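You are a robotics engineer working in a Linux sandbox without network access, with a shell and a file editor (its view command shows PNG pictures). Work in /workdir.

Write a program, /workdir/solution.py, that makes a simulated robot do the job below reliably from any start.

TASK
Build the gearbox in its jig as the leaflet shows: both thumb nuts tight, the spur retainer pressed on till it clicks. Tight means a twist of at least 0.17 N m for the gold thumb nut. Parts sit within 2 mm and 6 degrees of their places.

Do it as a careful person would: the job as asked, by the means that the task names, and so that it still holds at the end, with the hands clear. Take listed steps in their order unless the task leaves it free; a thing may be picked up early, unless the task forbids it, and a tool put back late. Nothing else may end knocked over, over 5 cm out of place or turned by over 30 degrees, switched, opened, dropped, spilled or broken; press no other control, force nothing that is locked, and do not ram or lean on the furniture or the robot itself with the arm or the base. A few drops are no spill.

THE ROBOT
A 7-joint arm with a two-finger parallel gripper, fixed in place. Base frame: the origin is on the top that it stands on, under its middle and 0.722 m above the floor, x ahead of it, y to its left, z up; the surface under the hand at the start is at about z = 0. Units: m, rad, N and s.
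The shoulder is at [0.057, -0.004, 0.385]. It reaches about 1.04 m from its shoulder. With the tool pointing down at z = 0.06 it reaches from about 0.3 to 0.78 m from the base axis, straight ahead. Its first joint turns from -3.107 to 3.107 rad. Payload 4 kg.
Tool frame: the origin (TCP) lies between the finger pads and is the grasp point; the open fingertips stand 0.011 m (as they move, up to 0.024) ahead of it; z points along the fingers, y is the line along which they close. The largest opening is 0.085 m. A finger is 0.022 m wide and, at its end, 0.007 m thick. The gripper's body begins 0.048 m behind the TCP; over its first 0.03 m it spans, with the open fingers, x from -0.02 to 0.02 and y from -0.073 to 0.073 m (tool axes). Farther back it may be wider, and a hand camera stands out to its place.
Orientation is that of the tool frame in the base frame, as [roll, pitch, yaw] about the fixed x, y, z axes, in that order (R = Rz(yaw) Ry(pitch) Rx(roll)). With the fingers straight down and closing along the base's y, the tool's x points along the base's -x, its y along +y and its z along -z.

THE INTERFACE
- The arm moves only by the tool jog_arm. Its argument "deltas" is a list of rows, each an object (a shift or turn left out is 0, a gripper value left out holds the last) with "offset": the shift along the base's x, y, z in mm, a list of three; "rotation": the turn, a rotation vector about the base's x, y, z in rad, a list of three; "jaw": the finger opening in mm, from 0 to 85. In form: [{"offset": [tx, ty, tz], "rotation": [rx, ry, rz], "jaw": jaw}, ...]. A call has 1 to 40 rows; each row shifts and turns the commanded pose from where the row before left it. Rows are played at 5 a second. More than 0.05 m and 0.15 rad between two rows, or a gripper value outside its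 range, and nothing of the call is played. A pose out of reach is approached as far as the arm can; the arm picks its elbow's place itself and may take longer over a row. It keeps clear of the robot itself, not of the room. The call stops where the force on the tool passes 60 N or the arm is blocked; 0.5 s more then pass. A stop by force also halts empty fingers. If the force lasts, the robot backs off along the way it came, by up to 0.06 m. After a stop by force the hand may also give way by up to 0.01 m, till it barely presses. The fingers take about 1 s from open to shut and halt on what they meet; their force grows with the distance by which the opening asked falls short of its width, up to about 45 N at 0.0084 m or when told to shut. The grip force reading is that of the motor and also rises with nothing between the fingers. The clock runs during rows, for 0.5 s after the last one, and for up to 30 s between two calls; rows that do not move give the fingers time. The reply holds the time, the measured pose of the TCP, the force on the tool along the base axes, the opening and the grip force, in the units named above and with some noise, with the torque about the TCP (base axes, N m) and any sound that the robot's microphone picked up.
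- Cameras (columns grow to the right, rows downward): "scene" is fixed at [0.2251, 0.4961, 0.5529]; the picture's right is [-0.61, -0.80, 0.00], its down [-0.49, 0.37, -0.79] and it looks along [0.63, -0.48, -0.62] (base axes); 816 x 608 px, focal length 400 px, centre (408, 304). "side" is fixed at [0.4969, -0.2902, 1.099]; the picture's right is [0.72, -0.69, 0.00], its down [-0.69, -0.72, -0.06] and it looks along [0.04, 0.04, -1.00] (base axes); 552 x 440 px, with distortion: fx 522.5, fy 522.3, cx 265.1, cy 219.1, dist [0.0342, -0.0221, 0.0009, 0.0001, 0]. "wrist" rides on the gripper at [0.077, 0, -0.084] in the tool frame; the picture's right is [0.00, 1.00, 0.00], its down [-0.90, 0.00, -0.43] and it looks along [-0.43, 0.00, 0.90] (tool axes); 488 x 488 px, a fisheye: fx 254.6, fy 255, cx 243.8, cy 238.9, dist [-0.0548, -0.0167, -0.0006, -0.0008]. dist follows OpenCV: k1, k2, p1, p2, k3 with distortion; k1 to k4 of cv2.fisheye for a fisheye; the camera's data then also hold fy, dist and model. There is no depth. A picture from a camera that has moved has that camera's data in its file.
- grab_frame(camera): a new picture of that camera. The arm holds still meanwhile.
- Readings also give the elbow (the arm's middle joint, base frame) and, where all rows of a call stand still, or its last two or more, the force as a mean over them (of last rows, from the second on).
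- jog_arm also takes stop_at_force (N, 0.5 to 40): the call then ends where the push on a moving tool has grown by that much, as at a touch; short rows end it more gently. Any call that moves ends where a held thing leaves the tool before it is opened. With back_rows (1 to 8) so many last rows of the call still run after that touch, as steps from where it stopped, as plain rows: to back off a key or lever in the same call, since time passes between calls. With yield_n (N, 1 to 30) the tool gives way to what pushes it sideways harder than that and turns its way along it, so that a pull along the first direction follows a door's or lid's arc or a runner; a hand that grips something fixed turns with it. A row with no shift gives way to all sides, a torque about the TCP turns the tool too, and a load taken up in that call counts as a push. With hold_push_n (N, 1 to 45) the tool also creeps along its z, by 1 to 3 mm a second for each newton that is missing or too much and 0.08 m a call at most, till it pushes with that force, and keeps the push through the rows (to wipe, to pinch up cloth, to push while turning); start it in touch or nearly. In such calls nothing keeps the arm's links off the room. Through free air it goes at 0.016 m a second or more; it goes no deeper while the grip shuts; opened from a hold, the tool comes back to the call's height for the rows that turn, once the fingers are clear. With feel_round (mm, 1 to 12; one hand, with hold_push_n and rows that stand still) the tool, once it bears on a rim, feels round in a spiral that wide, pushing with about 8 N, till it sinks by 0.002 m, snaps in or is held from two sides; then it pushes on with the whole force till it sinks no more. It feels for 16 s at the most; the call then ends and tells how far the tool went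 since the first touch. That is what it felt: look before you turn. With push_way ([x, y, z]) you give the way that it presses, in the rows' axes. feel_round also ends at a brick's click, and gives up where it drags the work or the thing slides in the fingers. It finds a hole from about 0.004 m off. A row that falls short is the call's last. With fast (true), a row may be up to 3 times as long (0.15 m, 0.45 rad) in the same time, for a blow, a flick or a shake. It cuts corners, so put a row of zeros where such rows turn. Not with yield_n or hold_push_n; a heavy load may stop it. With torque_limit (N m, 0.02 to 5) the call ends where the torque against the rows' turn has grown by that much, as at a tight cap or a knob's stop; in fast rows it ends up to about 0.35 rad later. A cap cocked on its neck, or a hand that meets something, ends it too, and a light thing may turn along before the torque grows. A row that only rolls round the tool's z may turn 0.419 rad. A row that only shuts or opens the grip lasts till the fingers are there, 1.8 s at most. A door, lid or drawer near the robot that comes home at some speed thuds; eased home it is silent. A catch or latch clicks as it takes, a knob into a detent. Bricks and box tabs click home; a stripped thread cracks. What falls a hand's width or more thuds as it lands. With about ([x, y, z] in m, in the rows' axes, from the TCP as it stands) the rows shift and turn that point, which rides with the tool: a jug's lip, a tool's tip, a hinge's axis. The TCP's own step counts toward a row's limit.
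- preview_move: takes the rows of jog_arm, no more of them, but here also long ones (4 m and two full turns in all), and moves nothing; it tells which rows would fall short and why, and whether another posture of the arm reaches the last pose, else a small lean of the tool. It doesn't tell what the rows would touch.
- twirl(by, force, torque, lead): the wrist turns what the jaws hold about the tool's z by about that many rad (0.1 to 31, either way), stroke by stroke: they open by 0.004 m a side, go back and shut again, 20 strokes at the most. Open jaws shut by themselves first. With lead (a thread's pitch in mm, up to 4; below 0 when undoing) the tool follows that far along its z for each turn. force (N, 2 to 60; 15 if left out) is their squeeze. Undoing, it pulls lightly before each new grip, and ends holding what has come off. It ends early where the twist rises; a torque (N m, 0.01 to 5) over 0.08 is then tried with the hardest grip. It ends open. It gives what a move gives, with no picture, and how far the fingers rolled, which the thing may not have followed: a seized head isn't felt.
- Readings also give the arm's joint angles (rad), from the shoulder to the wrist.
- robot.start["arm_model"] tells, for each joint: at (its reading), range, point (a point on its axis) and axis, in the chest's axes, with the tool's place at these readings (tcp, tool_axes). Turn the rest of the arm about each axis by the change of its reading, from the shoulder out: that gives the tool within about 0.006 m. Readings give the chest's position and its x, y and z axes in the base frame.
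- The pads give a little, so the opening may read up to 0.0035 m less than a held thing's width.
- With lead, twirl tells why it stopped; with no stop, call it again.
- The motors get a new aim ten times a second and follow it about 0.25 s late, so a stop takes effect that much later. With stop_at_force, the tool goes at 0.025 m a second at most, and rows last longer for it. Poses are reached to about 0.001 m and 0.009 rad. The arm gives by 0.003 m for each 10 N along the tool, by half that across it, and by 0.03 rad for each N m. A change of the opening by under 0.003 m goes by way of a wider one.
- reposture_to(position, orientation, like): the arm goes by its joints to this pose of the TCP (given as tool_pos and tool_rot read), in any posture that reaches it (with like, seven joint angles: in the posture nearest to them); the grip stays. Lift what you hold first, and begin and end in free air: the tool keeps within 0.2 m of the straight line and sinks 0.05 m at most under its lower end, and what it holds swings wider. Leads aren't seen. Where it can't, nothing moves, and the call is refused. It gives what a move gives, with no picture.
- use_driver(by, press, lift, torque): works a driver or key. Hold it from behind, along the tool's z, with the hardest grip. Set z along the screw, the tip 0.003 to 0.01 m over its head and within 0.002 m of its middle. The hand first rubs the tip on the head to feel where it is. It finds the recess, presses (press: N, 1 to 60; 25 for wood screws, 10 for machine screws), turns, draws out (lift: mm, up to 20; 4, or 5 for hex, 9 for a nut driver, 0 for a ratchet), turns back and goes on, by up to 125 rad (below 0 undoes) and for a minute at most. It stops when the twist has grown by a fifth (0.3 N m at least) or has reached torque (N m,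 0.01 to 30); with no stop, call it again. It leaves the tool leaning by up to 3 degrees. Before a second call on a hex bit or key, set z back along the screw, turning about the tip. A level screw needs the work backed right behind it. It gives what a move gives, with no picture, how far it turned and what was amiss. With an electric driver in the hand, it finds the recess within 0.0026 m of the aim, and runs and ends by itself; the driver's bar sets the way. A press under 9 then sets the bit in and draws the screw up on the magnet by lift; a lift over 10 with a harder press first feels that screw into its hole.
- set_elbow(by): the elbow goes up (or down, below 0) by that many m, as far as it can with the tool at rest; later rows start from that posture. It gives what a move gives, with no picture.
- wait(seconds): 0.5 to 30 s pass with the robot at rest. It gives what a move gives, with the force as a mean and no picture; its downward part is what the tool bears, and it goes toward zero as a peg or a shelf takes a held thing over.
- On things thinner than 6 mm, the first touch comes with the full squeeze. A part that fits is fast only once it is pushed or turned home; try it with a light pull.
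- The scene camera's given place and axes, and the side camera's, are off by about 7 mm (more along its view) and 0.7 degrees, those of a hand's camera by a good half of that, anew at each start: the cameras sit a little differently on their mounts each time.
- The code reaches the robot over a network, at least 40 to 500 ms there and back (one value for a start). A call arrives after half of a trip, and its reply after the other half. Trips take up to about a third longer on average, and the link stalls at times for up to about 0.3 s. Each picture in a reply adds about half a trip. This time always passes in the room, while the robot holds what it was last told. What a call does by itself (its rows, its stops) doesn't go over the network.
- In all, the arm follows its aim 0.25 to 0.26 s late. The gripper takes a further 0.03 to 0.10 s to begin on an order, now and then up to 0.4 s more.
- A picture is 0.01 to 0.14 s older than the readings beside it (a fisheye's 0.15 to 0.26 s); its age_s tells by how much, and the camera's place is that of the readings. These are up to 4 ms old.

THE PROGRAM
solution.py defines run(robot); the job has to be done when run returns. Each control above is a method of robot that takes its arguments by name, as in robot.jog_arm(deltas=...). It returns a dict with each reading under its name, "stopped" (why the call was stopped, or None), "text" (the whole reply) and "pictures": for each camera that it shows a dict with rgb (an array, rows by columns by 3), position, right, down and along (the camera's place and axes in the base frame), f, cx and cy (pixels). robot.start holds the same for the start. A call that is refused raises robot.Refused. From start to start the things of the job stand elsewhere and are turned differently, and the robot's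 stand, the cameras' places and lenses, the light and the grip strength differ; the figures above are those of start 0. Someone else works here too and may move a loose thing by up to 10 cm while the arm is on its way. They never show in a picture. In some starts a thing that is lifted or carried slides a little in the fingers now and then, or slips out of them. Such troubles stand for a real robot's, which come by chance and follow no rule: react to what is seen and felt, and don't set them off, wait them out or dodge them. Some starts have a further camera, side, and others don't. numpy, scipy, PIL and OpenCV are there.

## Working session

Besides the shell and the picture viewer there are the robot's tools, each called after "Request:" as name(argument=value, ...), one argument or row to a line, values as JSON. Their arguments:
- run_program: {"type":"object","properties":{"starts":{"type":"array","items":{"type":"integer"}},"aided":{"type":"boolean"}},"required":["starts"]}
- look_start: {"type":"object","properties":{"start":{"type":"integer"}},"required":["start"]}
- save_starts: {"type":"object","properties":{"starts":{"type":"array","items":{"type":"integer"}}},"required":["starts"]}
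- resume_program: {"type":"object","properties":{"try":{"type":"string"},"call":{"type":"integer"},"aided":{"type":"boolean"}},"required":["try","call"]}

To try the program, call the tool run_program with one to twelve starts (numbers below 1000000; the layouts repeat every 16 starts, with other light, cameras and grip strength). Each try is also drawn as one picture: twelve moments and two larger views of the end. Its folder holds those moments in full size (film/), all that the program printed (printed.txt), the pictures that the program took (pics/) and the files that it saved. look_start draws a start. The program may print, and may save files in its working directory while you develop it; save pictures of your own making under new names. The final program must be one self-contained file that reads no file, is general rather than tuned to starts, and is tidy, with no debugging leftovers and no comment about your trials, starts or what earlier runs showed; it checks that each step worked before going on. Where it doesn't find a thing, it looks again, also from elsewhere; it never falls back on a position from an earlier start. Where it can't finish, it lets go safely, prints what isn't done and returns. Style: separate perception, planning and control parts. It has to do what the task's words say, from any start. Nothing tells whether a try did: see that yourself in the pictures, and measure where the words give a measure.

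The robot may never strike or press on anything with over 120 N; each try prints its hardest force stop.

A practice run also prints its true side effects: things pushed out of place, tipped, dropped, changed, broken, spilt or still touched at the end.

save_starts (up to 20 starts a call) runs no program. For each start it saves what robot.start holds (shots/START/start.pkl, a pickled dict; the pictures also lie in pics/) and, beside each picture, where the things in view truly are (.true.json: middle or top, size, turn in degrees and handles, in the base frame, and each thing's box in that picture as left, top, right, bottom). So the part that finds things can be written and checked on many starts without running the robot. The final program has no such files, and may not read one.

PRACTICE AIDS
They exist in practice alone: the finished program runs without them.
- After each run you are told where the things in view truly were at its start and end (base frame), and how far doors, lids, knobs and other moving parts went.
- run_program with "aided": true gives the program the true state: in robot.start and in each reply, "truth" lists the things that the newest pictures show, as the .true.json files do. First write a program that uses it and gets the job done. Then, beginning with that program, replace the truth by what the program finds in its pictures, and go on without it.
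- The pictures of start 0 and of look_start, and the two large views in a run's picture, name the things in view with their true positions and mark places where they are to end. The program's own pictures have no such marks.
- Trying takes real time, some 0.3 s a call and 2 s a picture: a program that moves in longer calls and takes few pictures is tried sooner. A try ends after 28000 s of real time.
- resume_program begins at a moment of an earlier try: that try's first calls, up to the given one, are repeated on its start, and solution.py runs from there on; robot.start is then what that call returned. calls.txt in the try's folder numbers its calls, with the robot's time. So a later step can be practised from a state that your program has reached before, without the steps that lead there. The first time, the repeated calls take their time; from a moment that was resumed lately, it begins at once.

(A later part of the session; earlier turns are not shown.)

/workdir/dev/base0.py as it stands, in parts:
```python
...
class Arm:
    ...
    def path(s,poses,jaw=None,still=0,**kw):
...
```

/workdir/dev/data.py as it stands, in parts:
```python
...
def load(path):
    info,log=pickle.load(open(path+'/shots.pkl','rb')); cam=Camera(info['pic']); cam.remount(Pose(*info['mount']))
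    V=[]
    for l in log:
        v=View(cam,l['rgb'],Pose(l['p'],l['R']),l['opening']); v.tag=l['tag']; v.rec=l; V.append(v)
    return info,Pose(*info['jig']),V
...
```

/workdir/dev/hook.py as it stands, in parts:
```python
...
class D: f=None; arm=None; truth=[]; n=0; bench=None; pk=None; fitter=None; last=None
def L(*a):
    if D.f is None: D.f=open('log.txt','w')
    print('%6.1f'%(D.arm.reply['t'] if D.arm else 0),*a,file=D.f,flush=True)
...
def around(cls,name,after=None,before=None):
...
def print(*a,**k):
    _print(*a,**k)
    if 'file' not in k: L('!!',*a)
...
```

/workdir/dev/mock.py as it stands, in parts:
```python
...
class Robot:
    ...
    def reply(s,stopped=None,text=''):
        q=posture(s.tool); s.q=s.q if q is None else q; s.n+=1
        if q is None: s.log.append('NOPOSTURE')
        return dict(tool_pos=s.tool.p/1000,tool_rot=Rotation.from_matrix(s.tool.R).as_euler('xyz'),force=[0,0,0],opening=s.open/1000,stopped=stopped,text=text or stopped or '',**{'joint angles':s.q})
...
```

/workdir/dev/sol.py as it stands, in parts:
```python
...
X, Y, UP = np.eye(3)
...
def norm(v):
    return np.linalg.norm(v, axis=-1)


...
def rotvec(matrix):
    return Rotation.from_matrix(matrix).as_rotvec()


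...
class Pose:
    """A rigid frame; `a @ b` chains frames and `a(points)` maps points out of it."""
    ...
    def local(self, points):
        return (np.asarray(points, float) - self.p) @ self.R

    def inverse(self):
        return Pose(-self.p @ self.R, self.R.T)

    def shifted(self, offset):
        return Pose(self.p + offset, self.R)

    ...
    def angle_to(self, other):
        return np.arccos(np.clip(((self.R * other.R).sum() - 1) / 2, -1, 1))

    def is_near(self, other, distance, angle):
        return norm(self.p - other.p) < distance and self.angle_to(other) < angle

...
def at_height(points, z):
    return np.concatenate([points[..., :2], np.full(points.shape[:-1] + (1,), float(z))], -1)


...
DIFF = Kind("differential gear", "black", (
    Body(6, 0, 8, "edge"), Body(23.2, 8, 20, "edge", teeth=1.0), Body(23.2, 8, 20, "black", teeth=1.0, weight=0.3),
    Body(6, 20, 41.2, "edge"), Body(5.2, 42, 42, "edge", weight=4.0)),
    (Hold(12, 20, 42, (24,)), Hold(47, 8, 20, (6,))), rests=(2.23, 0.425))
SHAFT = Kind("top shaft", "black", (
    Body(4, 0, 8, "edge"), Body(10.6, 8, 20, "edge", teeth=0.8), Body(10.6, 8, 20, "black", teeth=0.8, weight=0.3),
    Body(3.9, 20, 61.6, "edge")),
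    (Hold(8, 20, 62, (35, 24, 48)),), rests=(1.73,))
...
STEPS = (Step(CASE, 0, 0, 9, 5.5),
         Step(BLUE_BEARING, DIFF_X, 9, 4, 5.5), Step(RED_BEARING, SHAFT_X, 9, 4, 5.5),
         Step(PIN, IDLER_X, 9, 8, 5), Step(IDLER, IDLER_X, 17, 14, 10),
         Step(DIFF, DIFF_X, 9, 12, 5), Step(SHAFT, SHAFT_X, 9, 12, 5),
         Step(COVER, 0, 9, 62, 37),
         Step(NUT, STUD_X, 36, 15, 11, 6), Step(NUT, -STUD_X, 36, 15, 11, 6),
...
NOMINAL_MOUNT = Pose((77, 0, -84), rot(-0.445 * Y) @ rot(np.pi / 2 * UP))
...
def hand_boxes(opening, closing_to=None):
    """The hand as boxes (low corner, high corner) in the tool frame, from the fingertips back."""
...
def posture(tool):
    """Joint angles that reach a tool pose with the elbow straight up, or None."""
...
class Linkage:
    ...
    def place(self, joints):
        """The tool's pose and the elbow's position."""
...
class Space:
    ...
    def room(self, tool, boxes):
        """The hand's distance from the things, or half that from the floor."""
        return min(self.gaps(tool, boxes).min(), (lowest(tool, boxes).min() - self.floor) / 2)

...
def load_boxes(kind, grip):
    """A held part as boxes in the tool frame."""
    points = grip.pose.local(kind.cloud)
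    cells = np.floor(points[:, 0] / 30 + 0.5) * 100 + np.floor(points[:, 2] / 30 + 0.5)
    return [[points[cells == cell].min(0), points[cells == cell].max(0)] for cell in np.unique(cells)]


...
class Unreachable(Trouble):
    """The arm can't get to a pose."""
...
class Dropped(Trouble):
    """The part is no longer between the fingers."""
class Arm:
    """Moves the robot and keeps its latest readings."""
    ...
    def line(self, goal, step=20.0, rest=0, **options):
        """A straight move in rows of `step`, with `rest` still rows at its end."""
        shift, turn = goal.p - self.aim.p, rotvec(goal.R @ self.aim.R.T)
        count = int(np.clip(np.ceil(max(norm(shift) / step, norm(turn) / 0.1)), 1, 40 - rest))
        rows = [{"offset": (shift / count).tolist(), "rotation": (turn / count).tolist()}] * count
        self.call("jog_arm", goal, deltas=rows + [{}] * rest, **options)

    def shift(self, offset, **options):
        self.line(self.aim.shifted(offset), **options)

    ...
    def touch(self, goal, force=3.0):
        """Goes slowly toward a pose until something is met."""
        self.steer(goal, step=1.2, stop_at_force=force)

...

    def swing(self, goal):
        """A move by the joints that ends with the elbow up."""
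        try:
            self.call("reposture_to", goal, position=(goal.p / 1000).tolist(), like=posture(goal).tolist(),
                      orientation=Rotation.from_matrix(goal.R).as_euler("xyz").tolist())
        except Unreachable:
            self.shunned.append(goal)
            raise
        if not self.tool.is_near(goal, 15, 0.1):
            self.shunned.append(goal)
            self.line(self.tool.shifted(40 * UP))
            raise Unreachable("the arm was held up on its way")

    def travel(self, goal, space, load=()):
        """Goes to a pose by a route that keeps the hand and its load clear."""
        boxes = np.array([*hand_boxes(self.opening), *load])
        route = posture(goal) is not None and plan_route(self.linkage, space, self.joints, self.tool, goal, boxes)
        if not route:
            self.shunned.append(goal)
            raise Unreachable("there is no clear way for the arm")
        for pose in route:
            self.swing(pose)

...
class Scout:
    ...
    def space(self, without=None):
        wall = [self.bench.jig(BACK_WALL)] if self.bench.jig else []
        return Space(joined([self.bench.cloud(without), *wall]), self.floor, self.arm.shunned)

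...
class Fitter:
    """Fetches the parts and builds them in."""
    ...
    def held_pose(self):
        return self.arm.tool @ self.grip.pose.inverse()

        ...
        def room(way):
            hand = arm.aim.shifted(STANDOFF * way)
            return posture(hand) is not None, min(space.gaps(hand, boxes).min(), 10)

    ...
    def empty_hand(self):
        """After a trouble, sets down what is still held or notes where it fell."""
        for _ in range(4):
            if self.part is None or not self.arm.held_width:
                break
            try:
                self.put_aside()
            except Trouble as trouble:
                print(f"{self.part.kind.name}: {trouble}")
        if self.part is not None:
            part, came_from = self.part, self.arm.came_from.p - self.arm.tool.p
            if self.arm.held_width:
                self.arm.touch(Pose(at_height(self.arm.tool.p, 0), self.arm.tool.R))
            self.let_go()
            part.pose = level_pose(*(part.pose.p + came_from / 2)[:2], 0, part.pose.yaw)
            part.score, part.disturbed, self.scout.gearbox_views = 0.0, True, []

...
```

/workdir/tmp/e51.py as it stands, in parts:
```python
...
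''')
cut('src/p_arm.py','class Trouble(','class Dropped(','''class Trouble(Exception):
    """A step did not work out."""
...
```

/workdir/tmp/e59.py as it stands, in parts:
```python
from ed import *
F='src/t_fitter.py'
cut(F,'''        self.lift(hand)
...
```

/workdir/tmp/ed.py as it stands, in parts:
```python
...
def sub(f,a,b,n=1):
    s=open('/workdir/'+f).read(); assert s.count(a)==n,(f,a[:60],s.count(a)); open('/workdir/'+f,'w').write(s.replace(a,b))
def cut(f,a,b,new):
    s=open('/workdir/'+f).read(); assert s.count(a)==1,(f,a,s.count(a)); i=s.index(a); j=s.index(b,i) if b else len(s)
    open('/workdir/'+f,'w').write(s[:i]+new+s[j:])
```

```bash
cd /workdir; cat src/m_plan.py; cat src/n_grasp.py
```

```text
# ======================================================================================
# Planning: postures, clearances, routes and viewpoints
# ======================================================================================


def posture(tool):
    """Joint angles that reach a tool pose with the elbow straight up, or None."""
    wrist = tool.p - HAND * tool.axis - SHOULDER
    span = norm(wrist)
    bend = (span ** 2 - UPPER_ARM ** 2 - FOREARM ** 2) / (2 * UPPER_ARM * FOREARM)
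    if not np.cos(2.49) < bend < np.cos(0.14):
        return None
    base, elbow = bearing_of(wrist), np.arccos(bend)
    shoulder = np.arccos(wrist[2] / span) - np.arctan2(FOREARM * np.sin(elbow), UPPER_ARM + FOREARM * bend)
    rest = rot(-(shoulder + elbow) * Y) @ rot(-base * UP) @ tool.R
    swing = np.arctan(rest[1, 2] / (rest[0, 2] + 1e-12)) if abs(rest[1, 2]) > 0.02 else 0.0
    rest = rot(-swing * UP) @ rest
    pitch = np.arctan2(rest[0, 2], rest[2, 2])
    roll = wrap(np.pi - bearing_of((rot(-pitch * Y) @ rest)[:, 0]))
    joints = np.array([base, shoulder, 0, elbow, -swing, pitch, roll])
    return joints if abs(base) < 2.3 and abs(shoulder) < 2.1 and abs(pitch) < 1.9 and abs(roll) < 2.85 else None


def strain(joints):
    """How awkward a posture is: near a joint's end, stretched, or with the wrist swung sideways."""
    if abs(joints[4]) > 0.7 and joints[5] < -0.15:      # it would have to flip over to come upright
        return np.inf
    return (ramp(abs(joints[6]), 2.2, 2.85) + ramp(joints[3], 0.55, 0.1) + ramp(joints[3], 2.38, 2.5)
            + ramp(abs(joints[4]), 0.5, 1.3) * (1 + 2 * ramp(abs(joints[5]), 0.6, 0.2)))


class Linkage:
    """Forward kinematics from the robot's own arm model."""

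    def __init__(self, start):
        model, chest = start["arm_model"], np.array(start["chest position"])
        self.at, self.axes = np.array(model["at"]), np.array(model["axis"])
        self.points = (np.array(model["point"]) + chest) * 1000
        self.tool = Pose((np.array(model["tcp"]) + chest) * 1000, np.array(model["tool_axes"]).T)

    def place(self, joints):
        """The tool's pose and the elbow's position."""
        moved = Pose()
        for index, (turn, point) in enumerate(zip(rot(self.axes * (joints - self.at)[:, None]), self.points)):
            moved = moved @ Pose(point - turn @ point, turn)
            if index == 3:
                elbow = moved(point)
        return moved @ self.tool, elbow


def box_gaps(points, boxes):
    """For each box, the distance to the nearest of the points."""
    if not len(points):
        return np.full(len(boxes), np.inf)
    outside = np.maximum(boxes[:, :1] - points, points - boxes[:, 1:])
    return np.sqrt((np.maximum(outside, 0) ** 2).sum(-1).min(1))


def lowest(tool, boxes):
    """For each box, the height of its lowest corner."""
    return tool.p[2] + (boxes * tool.R[2]).min(1).sum(1)


def segment_gap(points, start, end):
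    """The distance from a line segment to the nearest of the points."""
    way = unit(end - start)
    along = np.clip((points - start) @ way, 0, norm(end - start))
    return norm(points - start - along[:, None] * way).min(initial=np.inf)


class Space:
    """What the hand must keep clear of: all below a floor, a cloud on the things, and poses that failed."""

    def __init__(self, cloud, floor=0.0, shunned=()):
        self.floor, self.shunned = floor, shunned
        self.points = joined([ROBOT_STAND, ROBOT_MARGIN, cloud]).astype(np.float32)
        self.tall = cloud[cloud[:, 2] > 80]

    def effort(self, tool):
        """The strain of reaching a pose; infinite where the arm can't or shouldn't."""
        joints = posture(tool)
        if joints is None or any(tool.is_near(other, 60, 0.25) for other in self.shunned):
            return np.inf
        elbow = SHOULDER + rot(joints[0] * UP) @ rot(joints[1] * Y) @ UP * UPPER_ARM
        return strain(joints) if self.forearm_room(tool, elbow) > 15 else np.inf

    def gaps(self, tool, boxes, within=30.0):
        """Each box's distance from the things, counted up to `within`."""
        points = tool.local(self.points)
        near = ((points > boxes.min((0, 1)) - within) & (points < boxes.max((0, 1)) + within)).all(1)
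        return np.minimum(box_gaps(points[near].astype(np.float32), boxes.astype(np.float32)), within)

    def room(self, tool, boxes):
        """The hand's distance from the things, or half that from the floor."""
        return min(self.gaps(tool, boxes).min(), (lowest(tool, boxes).min() - self.floor) / 2)

    def forearm_room(self, tool, elbow):
        return segment_gap(self.tall, tool.p - HAND * tool.axis, elbow) - 55


def stopovers(tool):
    """Poses higher up, more upright or nearer the robot by way of which a pose may be left or reached."""
    out, upright = at_height(tool.p - SHOULDER, 0), attitude(bearing_of(np.cross(UP, tool.R[:, 1])))
    righting = rotvec(upright @ tool.R.T)
    changes = [(rise, 0 * UP) for rise in (30, 70, 130, 220)] + [(100, -0.6 * UP), (100, 0.6 * UP)]
    if norm(righting) > 0.5:
        changes += [(rise, share * righting) for rise, share in ((60, 0.25), (150, 0.5), (240, 0.75))]
    return ([tool.shifted(-90 * tool.axis)] + [tool.turned(turn, tool.p).shifted(rise * UP) for rise, turn in changes]
            + [Pose(at_height(SHOULDER + unit(out) * reach, z), upright)
               for reach, z in ((np.clip(norm(out), 330, 600), 170), (400, 330))])


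def plan_route(linkage, space, joints, start, goal, boxes, margin=14.0):
    """The shortest chain of joint moves to the goal that keep clear and near their straight lines, or None."""
    margins = [min(margin, space.room(end, boxes) - 3) for end in (start, goal)]
    between = (joints[0] + posture(goal)[0]) / 2
    midway = Pose(at_height(SHOULDER + 400 * rot(between * UP) @ X, 330), attitude(between))
    poses = [start, goal] + [pose for pose in [*stopovers(start), midway, *stopovers(goal)[::-1]]
                             if space.effort(pose) < np.inf and space.room(pose, boxes) >= margin]
    angles = [joints] + [posture(pose) for pose in poses[1:]]

    @cache
    def is_clear(a, b):
        need = min([margins[end] for end in (a, b) if end < 2], default=margin)
        sweep, ends = abs(angles[b] - angles[a]) @ [800, 600, 300, 500, 200, 300, 100], (poses[a].p, poses[b].p)
        places = map(linkage.place, np.linspace(angles[a], angles[b], int(sweep / 30) + 3)[1:-1])
        return all(tool.p[2] > np.minimum(*ends)[2] - 35 and segment_gap(tool.p[None], *ends) < 180
                   and space.room(tool, boxes) >= max(need, 1.0) and space.forearm_room(tool, elbow) > 10
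                   for tool, elbow in places)

    @cache
    def length(a, b):
        return norm(poses[a].p - poses[b].p) + 60 * abs(angles[a] - angles[b]).max() + 40

    chains = [list(zip((0, *via), (*via, 1))) for count in range(4)
              for via in itertools.combinations(range(2, len(poses)), count)]
    for moves in sorted(chains, key=lambda moves: sum(length(*move) for move in moves)):
        if all(is_clear(*move) for move in moves):
            return [poses[end] for _, end in moves]
    return None


def cheapest(options, penalty):
    """The least of (cost, option) once `penalty(option)` is added to each cost."""
    least, best = np.inf, None
    for cost, option in sorted(options, key=lambda entry: entry[0]):
        if cost >= least:
            break
        cost += penalty(option)
        if cost < least:
            least, best = cost, option
    return least, best


def view_penalty(space, tool, target):
    effort = space.effort(tool)
    if effort == np.inf or space.room(tool, hand_boxes(OPEN, 20)) < 12:
        return np.inf
    return effort + 3 * (segment_gap(joined([space.tall, ROBOT_STAND]), tool(NOMINAL_MOUNT.p), target) < 15)


def plan_view(space, target, distance, roll, side, slant, taken):
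    """A clear tool pose whose camera sees the target slanting from a side, and not as the views `taken` do."""
    known = [unit(target - view.pose.p) for view in taken]
    wish = np.cos(slant) * UP + np.sin(slant) * rot(side * UP) @ X
    outward = bearing_of(target - SHOULDER)
    options = []
    for turn, lean in itertools.product(np.radians(np.arange(-150, 151, 30)), np.radians(np.arange(-45, 76, 15))):
        axes = attitude(outward + turn, lean)
        for off, stretch in itertools.product(np.radians([-30, -15, 0, 15]), (1.0, 1.25, 1.6)):
            ray = axes @ [np.sin(off), 0, np.cos(off)]
            cost = (4 * norm(ray + wish) + 0.7 * abs(lean) + abs(off + 0.26) + 3 * (stretch - 1)
                    + 0.25 * abs(turn - roll) + 10 * sum(max(0.45 - norm(ray - other), 0) for other in known))
            options.append((cost, Pose(target - ray * distance * stretch - axes @ NOMINAL_MOUNT.p, axes)))
    return cheapest(options, lambda tool: view_penalty(space, tool, target))[1]


# ======================================================================================
# Planning: grips and places
# ======================================================================================

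STANDOFF = 45.0                 # the straight last stretch to a grip
SEATED = 1.5                    # how far over its place a part may be felt to stop
ON_END = Pose().turned(-np.pi / 3 * Y, OUTLINE.min() * X)      # let go like this, a long part tips down upright


@dataclass(frozen=True, eq=False)
class Grip:
    hold: Hold
    pose: Pose                  # of the tool in the part's frame

    @property
    def lean(self):
        return np.pi - self.pose.tilt

    @property
    def pinch(self):
        """The middle between the fingertips, in the tool frame."""
        return (tip_reach(self.hold.width) - 4) * UP


def closed_grip(hold, pose):
    """The grip once the pads, closing from a tool pose in the part's frame, have centred and squared the part."""
    if hold.loose:
        return Grip(hold, pose)
    pose = pose.turned(np.cross(pose.R[:, 1], unit(at_height(pose.R[:, 1], 0))), pose(Grip(hold, pose).pinch))
    return Grip(hold, pose.shifted(pose.local(hold.x * X)[1] * pose.R[:, 1]))


def contact_length(grip):
    """How much of the hold's line lies on a finger's pad."""
    hold = grip.hold
    x, _, z = grip.pose.local(np.arange(hold.low, hold.high, 0.25)[:, None] * UP + hold.x * X).T
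    return 0.25 * np.sum((abs(x) < PAD_HALF_WIDTH) & (abs(z - tip_reach(hold.width) + 18) < 18))


@lru_cache
def grips(kind):
    """All ways to take hold of a kind of part, as (cost, grip)."""
    found = []
    leans = np.radians([45, 55, 65, *(np.r_[-140:141:10] if kind.is_round else np.r_[-60:61:10, -120, -115, 180])])
    for hold_rank, hold in enumerate(kind.holds):
        boxes = hand_boxes(hold.opening, hold.width + 4)
        for (rank, tip), lean, offset, side in itertools.product(enumerate(hold.tips), leans, (0, -5, 5, -9, 9),
                                                                 spokes(hold.sides)):
            height = tip + PAD_HALF_WIDTH * abs(np.sin(lean)) + offset * np.sin(lean) + 2 * np.cos(lean)
            anchor = np.array([hold.x, 0, height if abs(lean) < 1.3 else (hold.low + hold.high) / 2])
            axes = attitude(bearing_of(side), lean)
            grip = Grip(hold, Pose(anchor - axes @ [offset, 0, tip_reach(hold.width) - 2], axes))
            contact = contact_length(grip)
            if contact >= 3.5 and box_gaps(grip.pose.local(kind.cloud), boxes).min() > 0.3:
                found.append((1.5 * hold_rank + 0.6 * rank + 2.5 * abs(lean) + 0.08 * abs(offset)
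                              + 0.4 * max(hold.firm - contact, 0) + abs(side[1]), grip))
    return found


def pinches(part):
    """Ways to pinch a part just as it lies, only to get it out of a tight spot, as (cost, grip)."""
    found, cloud = [], part.cloud
    tips = sorted({cloud[:, 2].min() + 1.5, max(part.middle[2] - 4, cloud[:, 2].min() + 1.5)})
    for way, lean, offset, tip in itertools.product(spokes(24), (0, -0.3, 0.3, -0.6, 0.6), (0, -7, 7), tips):
        tool = Pose(part.middle, attitude(bearing_of(part.pose.axis) + bearing_of(way), lean))
        tool = tool.shifted(offset * tool.R[:, 0])
        depth = (tool.p[2] - PAD_HALF_WIDTH * abs(np.sin(lean)) - tip) / np.cos(lean)
        x, y, z = tool.local(cloud).T
        if depth > 1.5 and (between := y[(abs(x) < PAD_HALF_WIDTH) & (z < depth)]).size:
            hold = Hold(np.ptp(between).round(), loose=True)
            tool = Pose(tool([0, between.min() + hold.width / 2, depth - tip_reach(hold.width)]), tool.R)
            if hold.opening < 75 and box_gaps(tool.local(cloud), hand_boxes(hold.opening)).min() > 1.5:
                found.append((hold.width / 10 + 2.5 * abs(lean) + 0.08 * abs(offset),
                              Grip(hold, part.pose.inverse() @ tool)))
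    return found


def spins(pose, count=36):
    """A pose turned about its own axis, beginning in the plane of its tilt or, if level, of the arm."""
    sideways = unit(np.cross(UP, pose.axis if 0.05 < pose.tilt < 3.09 else pose.p - SHOULDER))
    ahead = unit(np.cross(sideways, pose.axis))
    axes = np.c_[ahead, np.cross(pose.axis, ahead), pose.axis]
    return [Pose(pose.p, axes @ rot(bearing_of(way) * UP)) for way in spokes(count)]


def overturned(kind):
    return Pose(kind.height * UP, rot(np.pi * X))


def equals(kind, pose, count=36):
    """The poses in which a part takes up the same room."""
    return spins(pose, count) if kind.is_round else [pose]


def grip_penalty(space, tool, hold, way_out):
    """How tight it is for the hand to grip or let go at a pose, and to come and go along `way_out`."""
    boxes = hand_boxes(hold.opening, hold.width)
    if (lowest(tool, boxes) < HAND_CLEARANCES - 0.8).any():
        return np.inf
    penalty = max(space.effort(tool), space.effort(tool.shifted(STANDOFF * way_out))) + 8 * ramp(tool.tilt, 2.15, 1.6)
    for out in (0, 0.4 * STANDOFF, STANDOFF):
        if penalty < np.inf:
            spare = space.gaps(tool.shifted(out * way_out), boxes, 20.0) - HAND_CLEARANCES
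            penalty += ramp(spare.min(), 12, 0) ** 2 if spare.min() >= 0 else np.inf
    return penalty


def plan_handhold(space, poses, grip, tool, taking):
    """Of a part's possible poses, the easiest for taking or leaving it with a grip, as (cost, pose)."""
    def penalty(pose):
        hand = pose @ grip.pose
        return grip_penalty(space, hand if taking else hand.shifted(2.5 * UP), grip.hold, -hand.axis if taking else UP)

    return cheapest([(0.25 * tool.angle_to(pose @ grip.pose), pose) for pose in poses], penalty)


@dataclass(frozen=True)
class Transfer:
    part: Part
    grip: Grip
    source: Pose                # of the part
    goal: Pose
    building: bool = False      # the goal is in the gearbox


def plan_transfer(space, part, options, goals, tool):
    """The best way to take a part with one of the grips so that it can be left in one of the goal poses, or None."""
    sources, transfers = equals(part.kind, part.pose), {}
    if part.kind.reversible and part.pose.tilt > 1:
        sources += spins(part.pose @ overturned(part.kind))

    def penalty(grip):
        taking, source = plan_handhold(space, [part.pose] if grip.hold.loose else sources, grip, tool, True)
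        if source is None:
            return np.inf
        leaving, goal = plan_handhold(space, goals, grip, source @ grip.pose, False)
        transfers[grip] = Transfer(part, grip, source, goal)
        return 0.4 * (taking + leaving)

    return transfers.get(cheapest(options, penalty)[1]) if goals else None


def free_spots(bench, part, yaw=0.0, count=2):
    """Places on the bare table, within easy reach, where a part can be set down at a yaw."""
    spots, rim = bench.bare_table, Pose(R=rot(yaw * UP))(part.kind.widest.rim[0][::3])
    things = at_height(joined([bench.cloud(part), ROBOT_STAND]), 0)
    room = distances(spots[:, None] + np.r_[rim, rim / 3], np.unique(things.round(), axis=0)).min(1, initial=np.inf)
    cost = (4 * ramp(room, 70, 10) + 3 * ramp(abs(norm(spots - at_height(SHOULDER, 0)) - 450), 80, 200)
            + norm(spots - part.middle) / 500 + np.where(room > 8, 0, np.inf))
    found = []
    while len(found) < count and cost.min(initial=np.inf) < np.inf:
        found.append(spots[cost.argmin()])
        cost[norm(spots - found[-1]) < 80] = np.inf
    return found


def resting_places(bench, space, part):
    """Sets of poses for setting a part down: upright, then ever more tipped but so that it can be righted."""
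    kind, fallen = part.kind, part.pose.tilt > 1
    if kind.is_round:
        spots = free_spots(bench, part, count=5 if fallen else 2)
        places = [(spot, bearing_of(spot - SHOULDER) + bearing_of(way)) for spot in spots for way in spokes(4)]
        handy = [pose for spot in spots for pose in spins(Pose(spot), 12)]
    else:
        places = [(spot, yaw) for yaw in map(bearing_of, spokes(12)) for spot in free_spots(bench, part, yaw)]
        handy = [level_pose(*spot, yaw) @ (ON_END if fallen else Pose()) for spot, yaw in places]
    yield handy
    for tilt in sorted(tilt for tilt in kind.rests if fallen and tilt < part.pose.tilt + 0.3):
        lying = [resting(kind, spot, bearing, tilt) for spot, bearing in places]
        rightable = (other.pose for other in lying if plan_transfer(space, other, grips(kind), handy, other.pose))
        poses = [pose for found in itertools.islice(rightable, 8) for pose in equals(kind, found, 12)]
        yield poses
        handy = handy + poses


def plan_move(bench, space_without, part, place, tool):
    """The next transfer for a part: into its place, else to where it is handier, else of a neighbour in its way."""
    if part.pose.tilt < 0.05 or is_perched(part, place):
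        firm = [option for option in grips(part.kind) if suits_building(part.kind, option[1])]
        if transfer := plan_transfer(space_without(part), part, firm, equals(part.kind, place), tool):
            return replace(transfer, building=True)
    neighbours = [other for other in bench.neighbours(part, part.middle) if other not in bench.built]
    for thing in [part] + sorted(neighbours, key=lambda other: distances(part.middle, other.cloud)):
        space = space_without(thing)
        for goals in resting_places(bench, space, thing):
            if transfer := plan_transfer(space, thing, grips(thing.kind), goals, tool):
                return transfer
        if transfer := plan_transfer(space, thing, pinches(thing), goals, tool):
            return transfer
    return None


def load_boxes(kind, grip):
    """A held part as boxes in the tool frame."""
    points = grip.pose.local(kind.cloud)
    cells = np.floor(points[:, 0] / 30 + 0.5) * 100 + np.floor(points[:, 2] / 30 + 0.5)
    return [[points[cells == cell].min(0), points[cells == cell].max(0)] for cell in np.unique(cells)]


def suits_building(kind, grip):
    """Whether a grip is upright and firm enough to put the part into its place with it."""
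    return grip.lean <= (0.01 if kind is NUT else 0.72) and contact_length(grip) > grip.hold.firm - 9


def pressing_grip(kind, home, cloud):
    """Where to press on a part that is home, and how, with the fingers astride whatever stands out of it."""
    middle = kind.holds[0].x * X
    top = Pose(home(at_height(middle, kind.cloud[norm((kind.cloud - middle)[:, :2]) < 16, 2].max())))
    standing_out = norm((cloud[cloud[:, 2] > top.p[2] - 1.5] - top.p)[:, :2])
    opening = 2 * standing_out[standing_out < 7].max(initial=-2.5) + 5
    return top, Grip(Hold(opening), Pose(tip_reach(opening) * UP, attitude(0)))


def is_perched(part, place):
    """Whether the cover hangs on one of its studs. Lifted from there, it would bind and take the case along."""
    offsets = (part.pose(STUDS) - place(STUDS))[:, :2]
    return part.kind is COVER and part.pose.angle_to(place) < 0.3 and norm(offsets).min() < 4


def is_in_place(part, place, proud):
    """Whether a part stands on its station, no higher than it may before it is fastened."""
    *aside, over = part.pose.p - place.p
    skew = part.pose.tilt if part.kind.is_round else part.pose.angle_to(place)
    return skew < 0.1 and norm(aside) < 3 and -2 < over < proud + SEATED
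```

```bash
cd /workdir; ls runs/029_start122/pics | tail -8; cat runs/029_start122/pics/320_wrist.json; cat dev/resume.py; cat tmp/r.py; grep -h "REFUSED" runs/0*/log.txt | cut -c1-200 | awk '{$1="";print}' | sed 's/\[.*\]//' | sort | uniq -c | sort -rn | head; grep -c REFUSED runs/02[358]*/log.txt runs/01[78]*/log.txt | grep -v ":0"
```

```text
344_wrist.json
344_wrist.png
348_wrist.json
348_wrist.png
352_wrist.json
352_wrist.png
357_wrist.json
357_wrist.png


# ---- resume harness: restores what was known at a picture of an earlier try ----
def map_bench(self):
    f=open('/workdir/runs/%s/shots.pkl'%RESUME[0],'rb'); R=[]
    while True:
        try: R.append(pickle.load(f))
        except Exception: break
    info=[r for r in R if 'mount' in r][-1]; cam=self.arm.camera; cam.remount(Pose(*info['mount'])); B=self.bench
    V=[r for r in R if 'png' in r]; view=lambda r:View(cam,cv2.imdecode(r['png'],1),Pose(r['p'],r['R']),r['opening'])
    B.jig=B.gearbox=Pose(*info['jig']); B.fixtures,B.screws=info["fx"],info["screws"]; B.obstacles,B.bare_table=info['ob'],info['bare']
    H=[view(r) for r in V if r['tag'].startswith('map_heights<map_bench')]; self.pairs=list(zip(H[::2],H[1::2])); self.surveyed=[B.jig([x,y,-12]) for x,y in HIGH_SURVEY]
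    B.first_views=self.overview=H[::2]+[view(r) for r in V if r['tag'].startswith('calibrate')]; self.floor=0.0
    s=V[RESUME[1]]['state']
    for part,(n,p,sc,d) in zip(B.parts,s['parts']): part.pose,part.score,part.disturbed,part.handled=p and Pose(*p),sc,d,d
    B.built=[B.parts[i] for i in s['built']]; _map(0,self)
Scout.map_bench=map_bench
_run2=run
def run(robot):
    robot.start["pictures"]=robot.grab_frame(camera="wrist")["pictures"]; _run2(robot)
RESUME=('025_start105',92); LIMIT=1250
_att=Fitter.attempt
def attempt(self,step):
    if step is STEPS[8]: raise TimeoutError
    return _att(self,step)
Fitter.attempt=attempt
    139  REFUSED reposture_to  it found no way there; nothing moved
runs/023_start81/log.txt:20
runs/023_start89/log.txt:11
runs/023_start93/log.txt:8
runs/025_start97/log.txt:5
runs/028_start113/log.txt:17
runs/028_start115/log.txt:1
runs/018_start65/log.txt:5
runs/018_start66/log.txt:5
runs/018_start72/log.txt:1
runs/018_start73/log.txt:15cat: runs/029_start122/pics/320_wrist.json: No such file or directory
```

View /workdir/runs/029_start122/pics/320_wrist.png

```text
The path /workdir/runs/029_start122/pics/320_wrist.png does not exist. Please provide a valid path.
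```

```bash
cd /workdir; cat runs/029_start122/pics/357_wrist.json; python3 - <<'E'
import cv2,numpy as np
im=[cv2.imread('runs/029_start122/pics/%d_wrist.png'%n) for n in (348,352,357)]
cv2.imwrite('tmp/v.png',np.hstack(im))
import sys,json; sys.path.insert(0,'dev')
from sol import *
np.set_printoptions(precision=2,suppress=True)
j=json.load(open('runs/029_start122/pics/357_wrist.json'))
cam=Pose(np.array(j['position'])*1000,np.c_[j['right'],j['down'],j['along']])
tool=cam@NOMINAL_MOUNT.inverse()
print(tool.p,tool.axis,tool.R[:,0],np.degrees(np.pi-tool.tilt),posture(tool))
E
for r in 023_start81 023_start89 023_start93 025_start97 028_start115 018_start65 018_start66 018_start72; do echo == $r; grep -v through runs/$r/log.txt | grep -B2 -A1 -m2 REFUSED | cut -c1-190; done
```

```text
{"position": [0.3522, -0.1164, 0.1047], "right": [0.7776, 0.6026, 0.1795], "down": [0.2376, -0.546, 0.8034], "along": [0.5821, -0.5821, -0.5677], "f": 254.6, "cx": 243.8, "cy": 238.9, "fy": 255.0, "dist": [-0.0548, -0.0167, -0.0006, -0.0008], "model": "fisheye", "age_s": 0.197}[ 423.55 -198.03   69.63] [ 0.42 -0.29 -0.86] [-0.47  0.74 -0.48] 30.880243070958766 [-0.44  0.92  0.    2.47 -0.12 -0.79  2.73]
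== 023_start81
  45.2   REFUSED reposture_to [0.04762838450969188, 0.42269187586062046, 0.32599999999999996] it found no way there; nothing moved
  45.2   REFUSED reposture_to [0.029429188721797908, 0.4581525588009987, 0.326] it found no way there; nothing moved
  45.2   REFUSED reposture_to [0.045659008920265746, 0.3828824257047605, 0.32599999999999996] it found no way there; nothing moved
== 023_start89
 467.7  inspect #51 idler pin True guess [257.1 149.3  23. ] 0.15 | idler pin s0.30 at [253.9 155.2  22.7] tilt 0 ERR [-22.1 -89.8  -9.3] ttilt 0
 480.6  inspect #53 idler pin False guess [276.  245.4  23. ] 0.11 | idler pin s-0.27 at [276.5 231.7   3.8] tilt 90 ERR [  0.5 -13.3 -28.2] ttilt 0
 616.7   REFUSED reposture_to [-0.07674431506955923, 0.5732048074785658, 0.31993316411882416] it found no way there; nothing moved
 650.6  inspect #72 idler pin False guess [-107.5  702.2   11. ] 0.23 | idler pin s0.16 at [-109.4  724.8    3.8] tilt 90 ERR [-385.4  479.8  -28.2] ttilt 0
--
1178.4  inspect #115 idler pin True guess [403.2 -39.2  11. ] 0.13 | idler pin s0.37 at [410.9 -37.1   3.8] tilt 90 ERR [ 134.9 -282.1  -28.2] ttilt 0
1212.3  inspect #118 idler pin True guess [437.6 -41.6  11. ] 0.13 | idler pin s0.35 at [450.  -36.7  10.7] tilt 0 ERR [ 174.  -281.7  -21.3] ttilt 0
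1222.4   REFUSED reposture_to [-0.15646990824241963, 0.37972474082643026, 0.31273316411882407] it found no way there; nothing moved
1222.4   REFUSED reposture_to [-0.14643877103772124, 0.3543923879974436, 0.3127331641188241] it found no way there; nothing moved
== 023_start93
1858.2  inspect #140 gearbox cover False guess [424.8 305.3  13.5] 0.09 | gearbox cover s0.14 at [426.8 295.3  15.5] tilt 0 ERR [  4.8   2.3 -32.5] ttilt 176 dyaw -1.0
1887.9  inspect #142 gearbox cover False guess [446.5 489.4  13.5] 0.49 | gearbox cover s0.01 at [442.2 480.1  15.5] tilt 0 ERR [ 20.2 187.1 -32.5] ttilt 176 dyaw 178.7
1899.8   REFUSED reposture_to [-0.19401952558814212, 0.45830583889671384, 0.3224331641188243] it found no way there; nothing moved
1899.8   REFUSED reposture_to [-0.2164083379144393, 0.4486948822900202, 0.33950000000000014] it found no way there; nothing moved
1899.8   REFUSED reposture_to [-0.22211573164789974, 0.4881422702731983, 0.33949999999999997] it found no way there; nothing moved
== 025_start97
  43.9   REFUSED reposture_to [0.04643171542298305, 0.43119194533969085, 0.3260000000000001] it found no way there; nothing moved
  43.9   REFUSED reposture_to [0.04440401589215001, 0.391385423304517, 0.326] it found no way there; nothing moved
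  43.9   REFUSED reposture_to [0.022744715569619885, 0.35792581375116783, 0.326] it found no way there; nothing moved
== 028_start115
  40.0   REFUSED reposture_to [0.10540217267339909, -0.20605191271333065, 0.3259999999999999] it found no way there; nothing moved
  93.0 mapped jig [ 244.8 -540.9   12. ] -90.0 bare 0 cpu 11
== 018_start65
  43.4   REFUSED reposture_to [0.05003711222762236, 0.4228323454696304, 0.32599999999999996] it found no way there; nothing moved
  43.4   REFUSED reposture_to [0.03204161760106368, 0.4583968352743446, 0.326] it found no way there; nothing moved
  43.4   REFUSED reposture_to [0.04783942282553144, 0.3830348465128358, 0.326] it found no way there; nothing moved
== 018_start66
 804.4  inspect #117 small red bearing False guess [224.4  90.   11. ] 0.11 | small red bearing s0.12 at [163.1 633.2  11. ] tilt 90 ERR [-348.9  909.2   -5. ] ttilt 0
 917.9  inspect #132 small red bearing False guess [225.3  75.5  11. ] 0.10 | small red bearing s0.20 at [221.7  84.3   4. ] tilt 0 ERR [-290.3  360.3  -12. ] ttilt 0
1025.6   REFUSED reposture_to [-0.10940403534311537, 0.494441874738008, 0.30893316411882416] it found no way there; nothing moved
1025.6   REFUSED reposture_to [-0.09655719207724281, 0.47041458959020455, 0.30893316411882416] it found no way there; nothing moved
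1025.6   REFUSED reposture_to [-0.13313135681802635, 0.4889062067652938, 0.326] it found no way there; nothing moved
== 018_start72
 593.1   refit #66 confirm True idler pin s0.53 at [498.5 275.3   3.8] tilt 90 ERR [ 0.5  0.3 -0.2] ttilt 90
 605.1   grasp True 8 False 7.9 23.7 F [ 0.2 -0.1  0.4]
 606.5   REFUSED reposture_to [0.5977635405598072, 0.1293627132324942, 0.08767962947199401] it found no way there; nothing moved
 606.5 !! idler pin: reposture_to was refused: it found no way there; nothing moved
```

View /workdir/tmp/v.png

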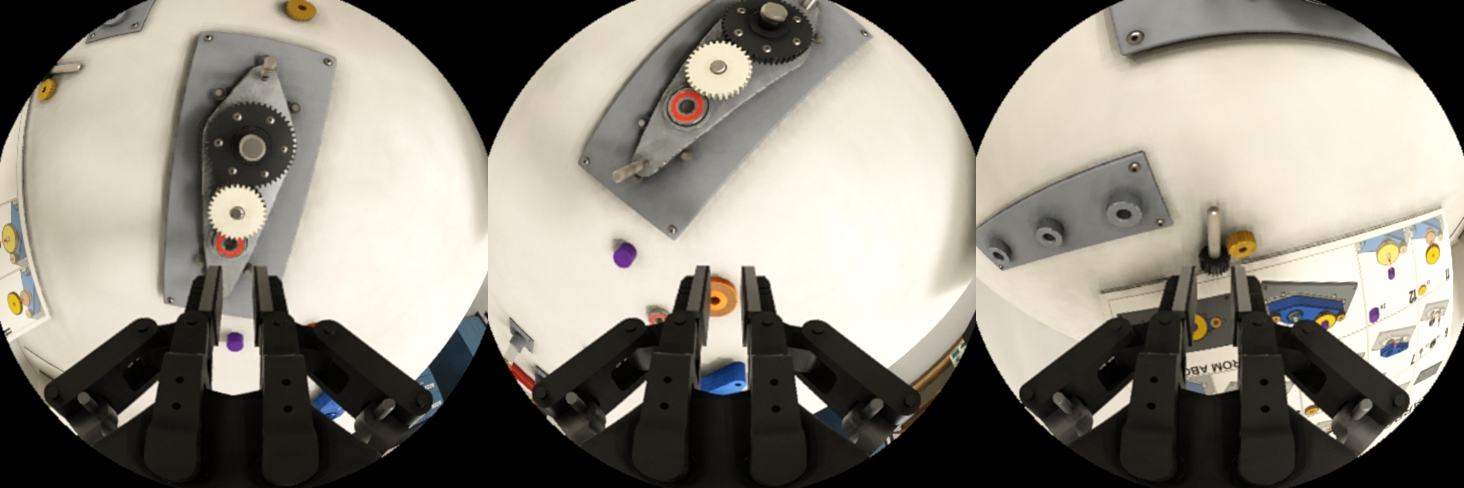

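```bash
cd /workdir; cat dev/stress.py; sed -n 80,120p dev/hook.py | cut -c1-260; cat runs/029_start122/pics/000_wrist.json; grep -v through runs/018_start72/log.txt | grep -B6 -A6 REFUSED | cut -c1-190; ls runs | grep -E "^0(19|20|21|22)"; cat runs/021*/printed.txt | cut -c1-220 | head -40
```

```text
# ---- stress harness: lets parts fall on the way, to practise the recovery ----
_carry=Fitter.carry; D.dropped=set(); D.rng=None; PDROP=0.3
def carry(self,goal,height):
    arm=self.arm; k=len(self.bench.built)
    if D.rng is None: D.rng=np.random.default_rng(int(arm.robot.start['pictures']['wrist']['rgb'].astype(np.int64).sum()))
    if height==20 and k not in D.dropped:
        D.dropped.add(k)
        if D.rng.random()<{PIN:.6,COVER:.5,SHAFT:.3,DIFF:.3,CASE:.2}.get(self.part.kind,.12):
            if D.rng.random()<.4:
                _carry(self,goal,height); arm.held_width=0.0; o=D.rng.normal(size=3)*[2,2,0]; arm.shift(o)
                arm.call('jog_arm',None,deltas=[{'jaw':float(min(arm.opening+12,85))},{}]); L('!! FORCED DROP',self.part.kind.name,'hover',o); raise Dropped('forced')
            end=(goal@self.grip.pose).shifted(height*UP); frac=D.rng.uniform(.15,1.0); way=(end.p-arm.aim.p)*frac; way[2]=max(end.p[2]-arm.aim.p[2],0)
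            boxes=np.array([*hand_boxes(arm.opening+12),*load_boxes(self.part.kind,self.grip)]); sp=self.scout.space(self.part)
            P=[arm.aim.shifted(at_height(way*f,way[2])) for f in np.linspace(0,1,12)]
            if all(posture(p) is not None and sp.room(p,boxes)>6 for p in P):
                arm.shift(way[2]*UP); n=max(int(norm(way[:2])/22),3); rows=[{'offset':(at_height(way,0)/n).tolist()} for i in range(n)]
                rows[-1]['jaw']=float(min(arm.opening+12,85)); arm.held_width=0.0
                arm.call('jog_arm',None,deltas=rows); L('!! FORCED DROP',self.part.kind.name,'at',self.bench.jig.local(self.held_pose.p))
                raise Dropped('forced')
    return _carry(self,goal,height)
Fitter.carry=carry
around(None,'plan_move',lambda r,b,s,p,*a:r and L(' plan','' if r.part is p else 'OTHER '+r.part.kind.name,'direct',r.building,'w',r.grip.hold.width,'lean %.0f'%np.degrees(r.grip.lean),'tip %.1f'%lowest(r.grip.pose,hand_boxes(r.grip.hold.width))[0],'q',posture
around(Arm,'creep',lambda r,a,g,*x:r and norm(a.tool.p-g.p)<1 or L('  creep',r,a.tool.p-g.p,'F',a.force))
around(Arm,'touch',lambda r,a,g,*x:L('  touch',a.tool.p-g.p,'F',a.force))
around(Arm,'press',lambda r,a,f,*x,**k:L('  press',f,k,a.tool.p,'F',a.force,'open %.1f'%a.opening))
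around(Arm,'grasp',lambda r,a,w:L('  grasp',r,w.width,w.loose,'%.1f'%a.opening,a.reply['grip_force'],'F',a.force))
_print=print
def print(*a,**k):
    _print(*a,**k)
    if 'file' not in k: L('!!',*a)
_run=run
def run(robot):
    try: _run(Spy(robot))
    except TimeoutError: L('!! LIMIT')
    except Exception: L(traceback.format_exc()); raise
    finally: L('end cpu %.0f'%time.process_time())
{"position": [0.37, 0.3193, 0.3316], "right": [-0.0005, 1.0, -0.0001], "down": [0.9018, 0.0005, 0.4321], "along": [0.4321, 0.0001, -0.9018], "f": 254.6, "cx": 243.8, "cy": 238.9, "fy": 255.0, "dist": [-0.0548, -0.0167, -0.0006, -0.0008], "model": "fisheye", "age_s": 0.177} 534.4  inspect #60 idler pin True guess [348.6  83.5   8.5] 0.26 | idler pin s0.36 at [344.7  76.1   3.8] tilt 90 ERR [-153.3 -198.9   -0.2] ttilt 90
 561.7  inspect #63 idler pin False guess [339.9 156.9  20.6] 0.22 | idler pin s0.24 at [332.9 152.9  22.7] tilt 0 ERR [-165.1 -122.1   18.7] ttilt 90
 575.1  inspect #65 idler pin True guess [498.3 273.8   3.8] 0.21 | idler pin s0.50 at [498.3 274.5   3.8] tilt 90 ERR [ 0.3 -0.5 -0.2] ttilt 90
 575.1  plan  direct False w 8 lean 60 tip 1.5 q [ 0.3  1.   0.   2.   1.3 -0.5  2.8]
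 593.1   refit #66 confirm True idler pin s0.53 at [498.5 275.3   3.8] tilt 90 ERR [ 0.5  0.3 -0.2] ttilt 90
 605.1   grasp True 8 False 7.9 23.7 F [ 0.2 -0.1  0.4]
 606.5   REFUSED reposture_to [0.5977635405598072, 0.1293627132324942, 0.08767962947199401] it found no way there; nothing moved
 606.5 !! idler pin: reposture_to was refused: it found no way there; nothing moved
 623.9   touch [ 0.6 -0.1  8.3] F [-0.3 -0.7  0.8]
 644.6  inspect #68 idler pin True guess [561.3  75.   11. ] 0.00 | idler pin s0.51 at [561.4  74.5  10.7] tilt 0 ERR [ 0.4 -0.5 -0.3] ttilt 180
 644.6  plan  direct True w 8 lean 0 tip 9.5 q [ 0.1  1.   0.   1.6 -0.   0.5 -2.1]
 650.0   refit #69 confirm True idler pin s0.58 at [561.1  74.2  10.7] tilt 0 ERR [ 0.1 -0.8 -0.3] ttilt 180
 660.0   grasp True 8 False 7.9 24.0 F [-0.1 -0.1 -0.1]
019_start73
020_start73
021_start73
022_start73
-1.4 -0.4 ok NO
-1.2 -0.4 ok ok
-1.4 -0.1 -0.5 NO ok
-1.4 -0.2 -0.5 NO ok
-1.4 -0.3 -0.5 NO ok
-1.4 -0.4 1.4 NO ok
-1.0 -0.6 1 NO ok
-0.6 -0.8 0.5 other[ 1.46  0.65  0.36  2.04 -0.68 -0.2   0.53] ok
-0.6 -1.3 0 ok ok
1.4 0.4 0 ok ok
1.4 0.8 0 ok ok
1.74 0.4 -2 ok ok
2.2 0.4 -2 ok ok
2.2 0.8 -2 ok ok
```

```bash
cd /workdir; cat > tmp/e61.py <<'E'
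from ed import *
cut('src/p_arm.py','    def swing(self, goal):','    def travel(','''    def trace(self, goal):
        """Takes the tool in rows along the way that a move by the joints would take it."""
        angles = np.linspace(self.joints, posture(goal), 41)[1:-1]
        poses = [self.aim, *(self.linkage.place(joints)[0] for joints in angles), goal]
        rows = [{"offset": (end.p - start.p).tolist(), "rotation": rotvec(end.R @ start.R.T).tolist()}
                for start, end in itertools.pairwise(poses)]
        self.call("jog_arm", goal, deltas=rows, stop_at_force=12)

    def swing(self, goal):
        """A move by the joints that ends with the elbow up."""
        try:
            self.call("reposture_to", goal, position=(goal.p / 1000).tolist(), like=posture(goal).tolist(),
                      orientation=Rotation.from_matrix(goal.R).as_euler("xyz").tolist())
        except Unreachable:
            if not self.held_width:
                self.shunned.append(goal)
                raise
            self.trace(goal)
        if not self.tool.is_near(goal, 15, 0.1):
            self.shunned.append(goal)
            self.line(self.tool.shifted(40 * UP))
            raise Unreachable("the arm was held up on its way")

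''')
sub('src/t_fitter.py','''            if self.arm.held_width:
                self.arm.touch(Pose(at_height(self.arm.tool.p, 0), self.arm.tool.R))
''','''            if self.arm.held_width:
                with suppress(Dropped):
                    self.arm.touch(Pose(at_height(self.arm.tool.p, 0), self.arm.tool.R))
''')
E
cd tmp && python3 e61.py && cd ..
cat > tmp/s2.py <<'E'

LIMIT=1000
def IS122(arm): return abs(arm.robot.start['pictures']['wrist']['position'][1]-0.3193)<2e-4
_carry=Fitter.carry; D.dropped=set(); D.rng=None; D.aside=False
def carry(self,goal,height):
    arm=self.arm; k=len(self.bench.built)
    if D.rng is None: D.rng=np.random.default_rng(int(arm.robot.start['pictures']['wrist']['rgb'].astype(np.int64).sum()))
    if height==20+STEPS[k].entry and k not in D.dropped and not IS122(arm) and self.part.kind in (SHAFT,DIFF):
        D.dropped.add(k)
        end=(goal@self.grip.pose).shifted(height*UP); boxes=np.array([*hand_boxes(arm.opening+12),*load_boxes(self.part.kind,self.grip)]); sp=self.scout.space(self.part)
        for i in range(8):
            frac=D.rng.uniform(.3,.7); way=(end.p-arm.aim.p)*frac+D.rng.normal(size=3)*40; way[2]=max(end.p[2]-arm.aim.p[2],0)
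            P=[arm.aim.shifted(at_height(way*f,way[2])) for f in np.linspace(0,1,12)]
            if all(posture(p) is not None and sp.room(p,boxes)>6 for p in P):
                arm.shift(way[2]*UP); n=max(int(norm(way[:2])/22),3); rows=[{'offset':(at_height(way,0)/n).tolist()} for i in range(n)]
                rows[-1]['jaw']=float(min(arm.opening+12,85)); arm.held_width=0.0
                arm.call('jog_arm',None,deltas=rows); L('!! FORCED DROP',self.part.kind.name,'at',self.bench.jig.local(self.held_pose.p))
                raise Dropped('forced')
    D.aside=height==35
    try: return _carry(self,goal,height)
    finally: D.aside=False
Fitter.carry=carry
_call=Arm.call
def call(self,control,aim=None,**k):
    if control=='reposture_to' and D.aside:
        L('  swing from',self.tool.p,self.joints.round(2).tolist(),'to',aim.p,posture(aim).round(2).tolist())
        if not IS122(self): raise Unreachable('forced')
    return _call(self,control,aim,**k)
Arm.call=call
around(Arm,'trace',lambda r,a,g:L('  TRACE err',a.tool.p-g.p,'%.3f'%a.tool.angle_to(g),a.joints.round(2).tolist(),a.reply['stopped']))
_att=Fitter.attempt
def attempt(self,step):
    if step is STEPS[7]: raise TimeoutError
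    return _att(self,step)
Fitter.attempt=attempt
E
dev/build.sh dev/hook.py tmp/s2.py; python3 -c "import solution"; awk 'length>120' dev/sol.py | wc -l
```

```text
0
```

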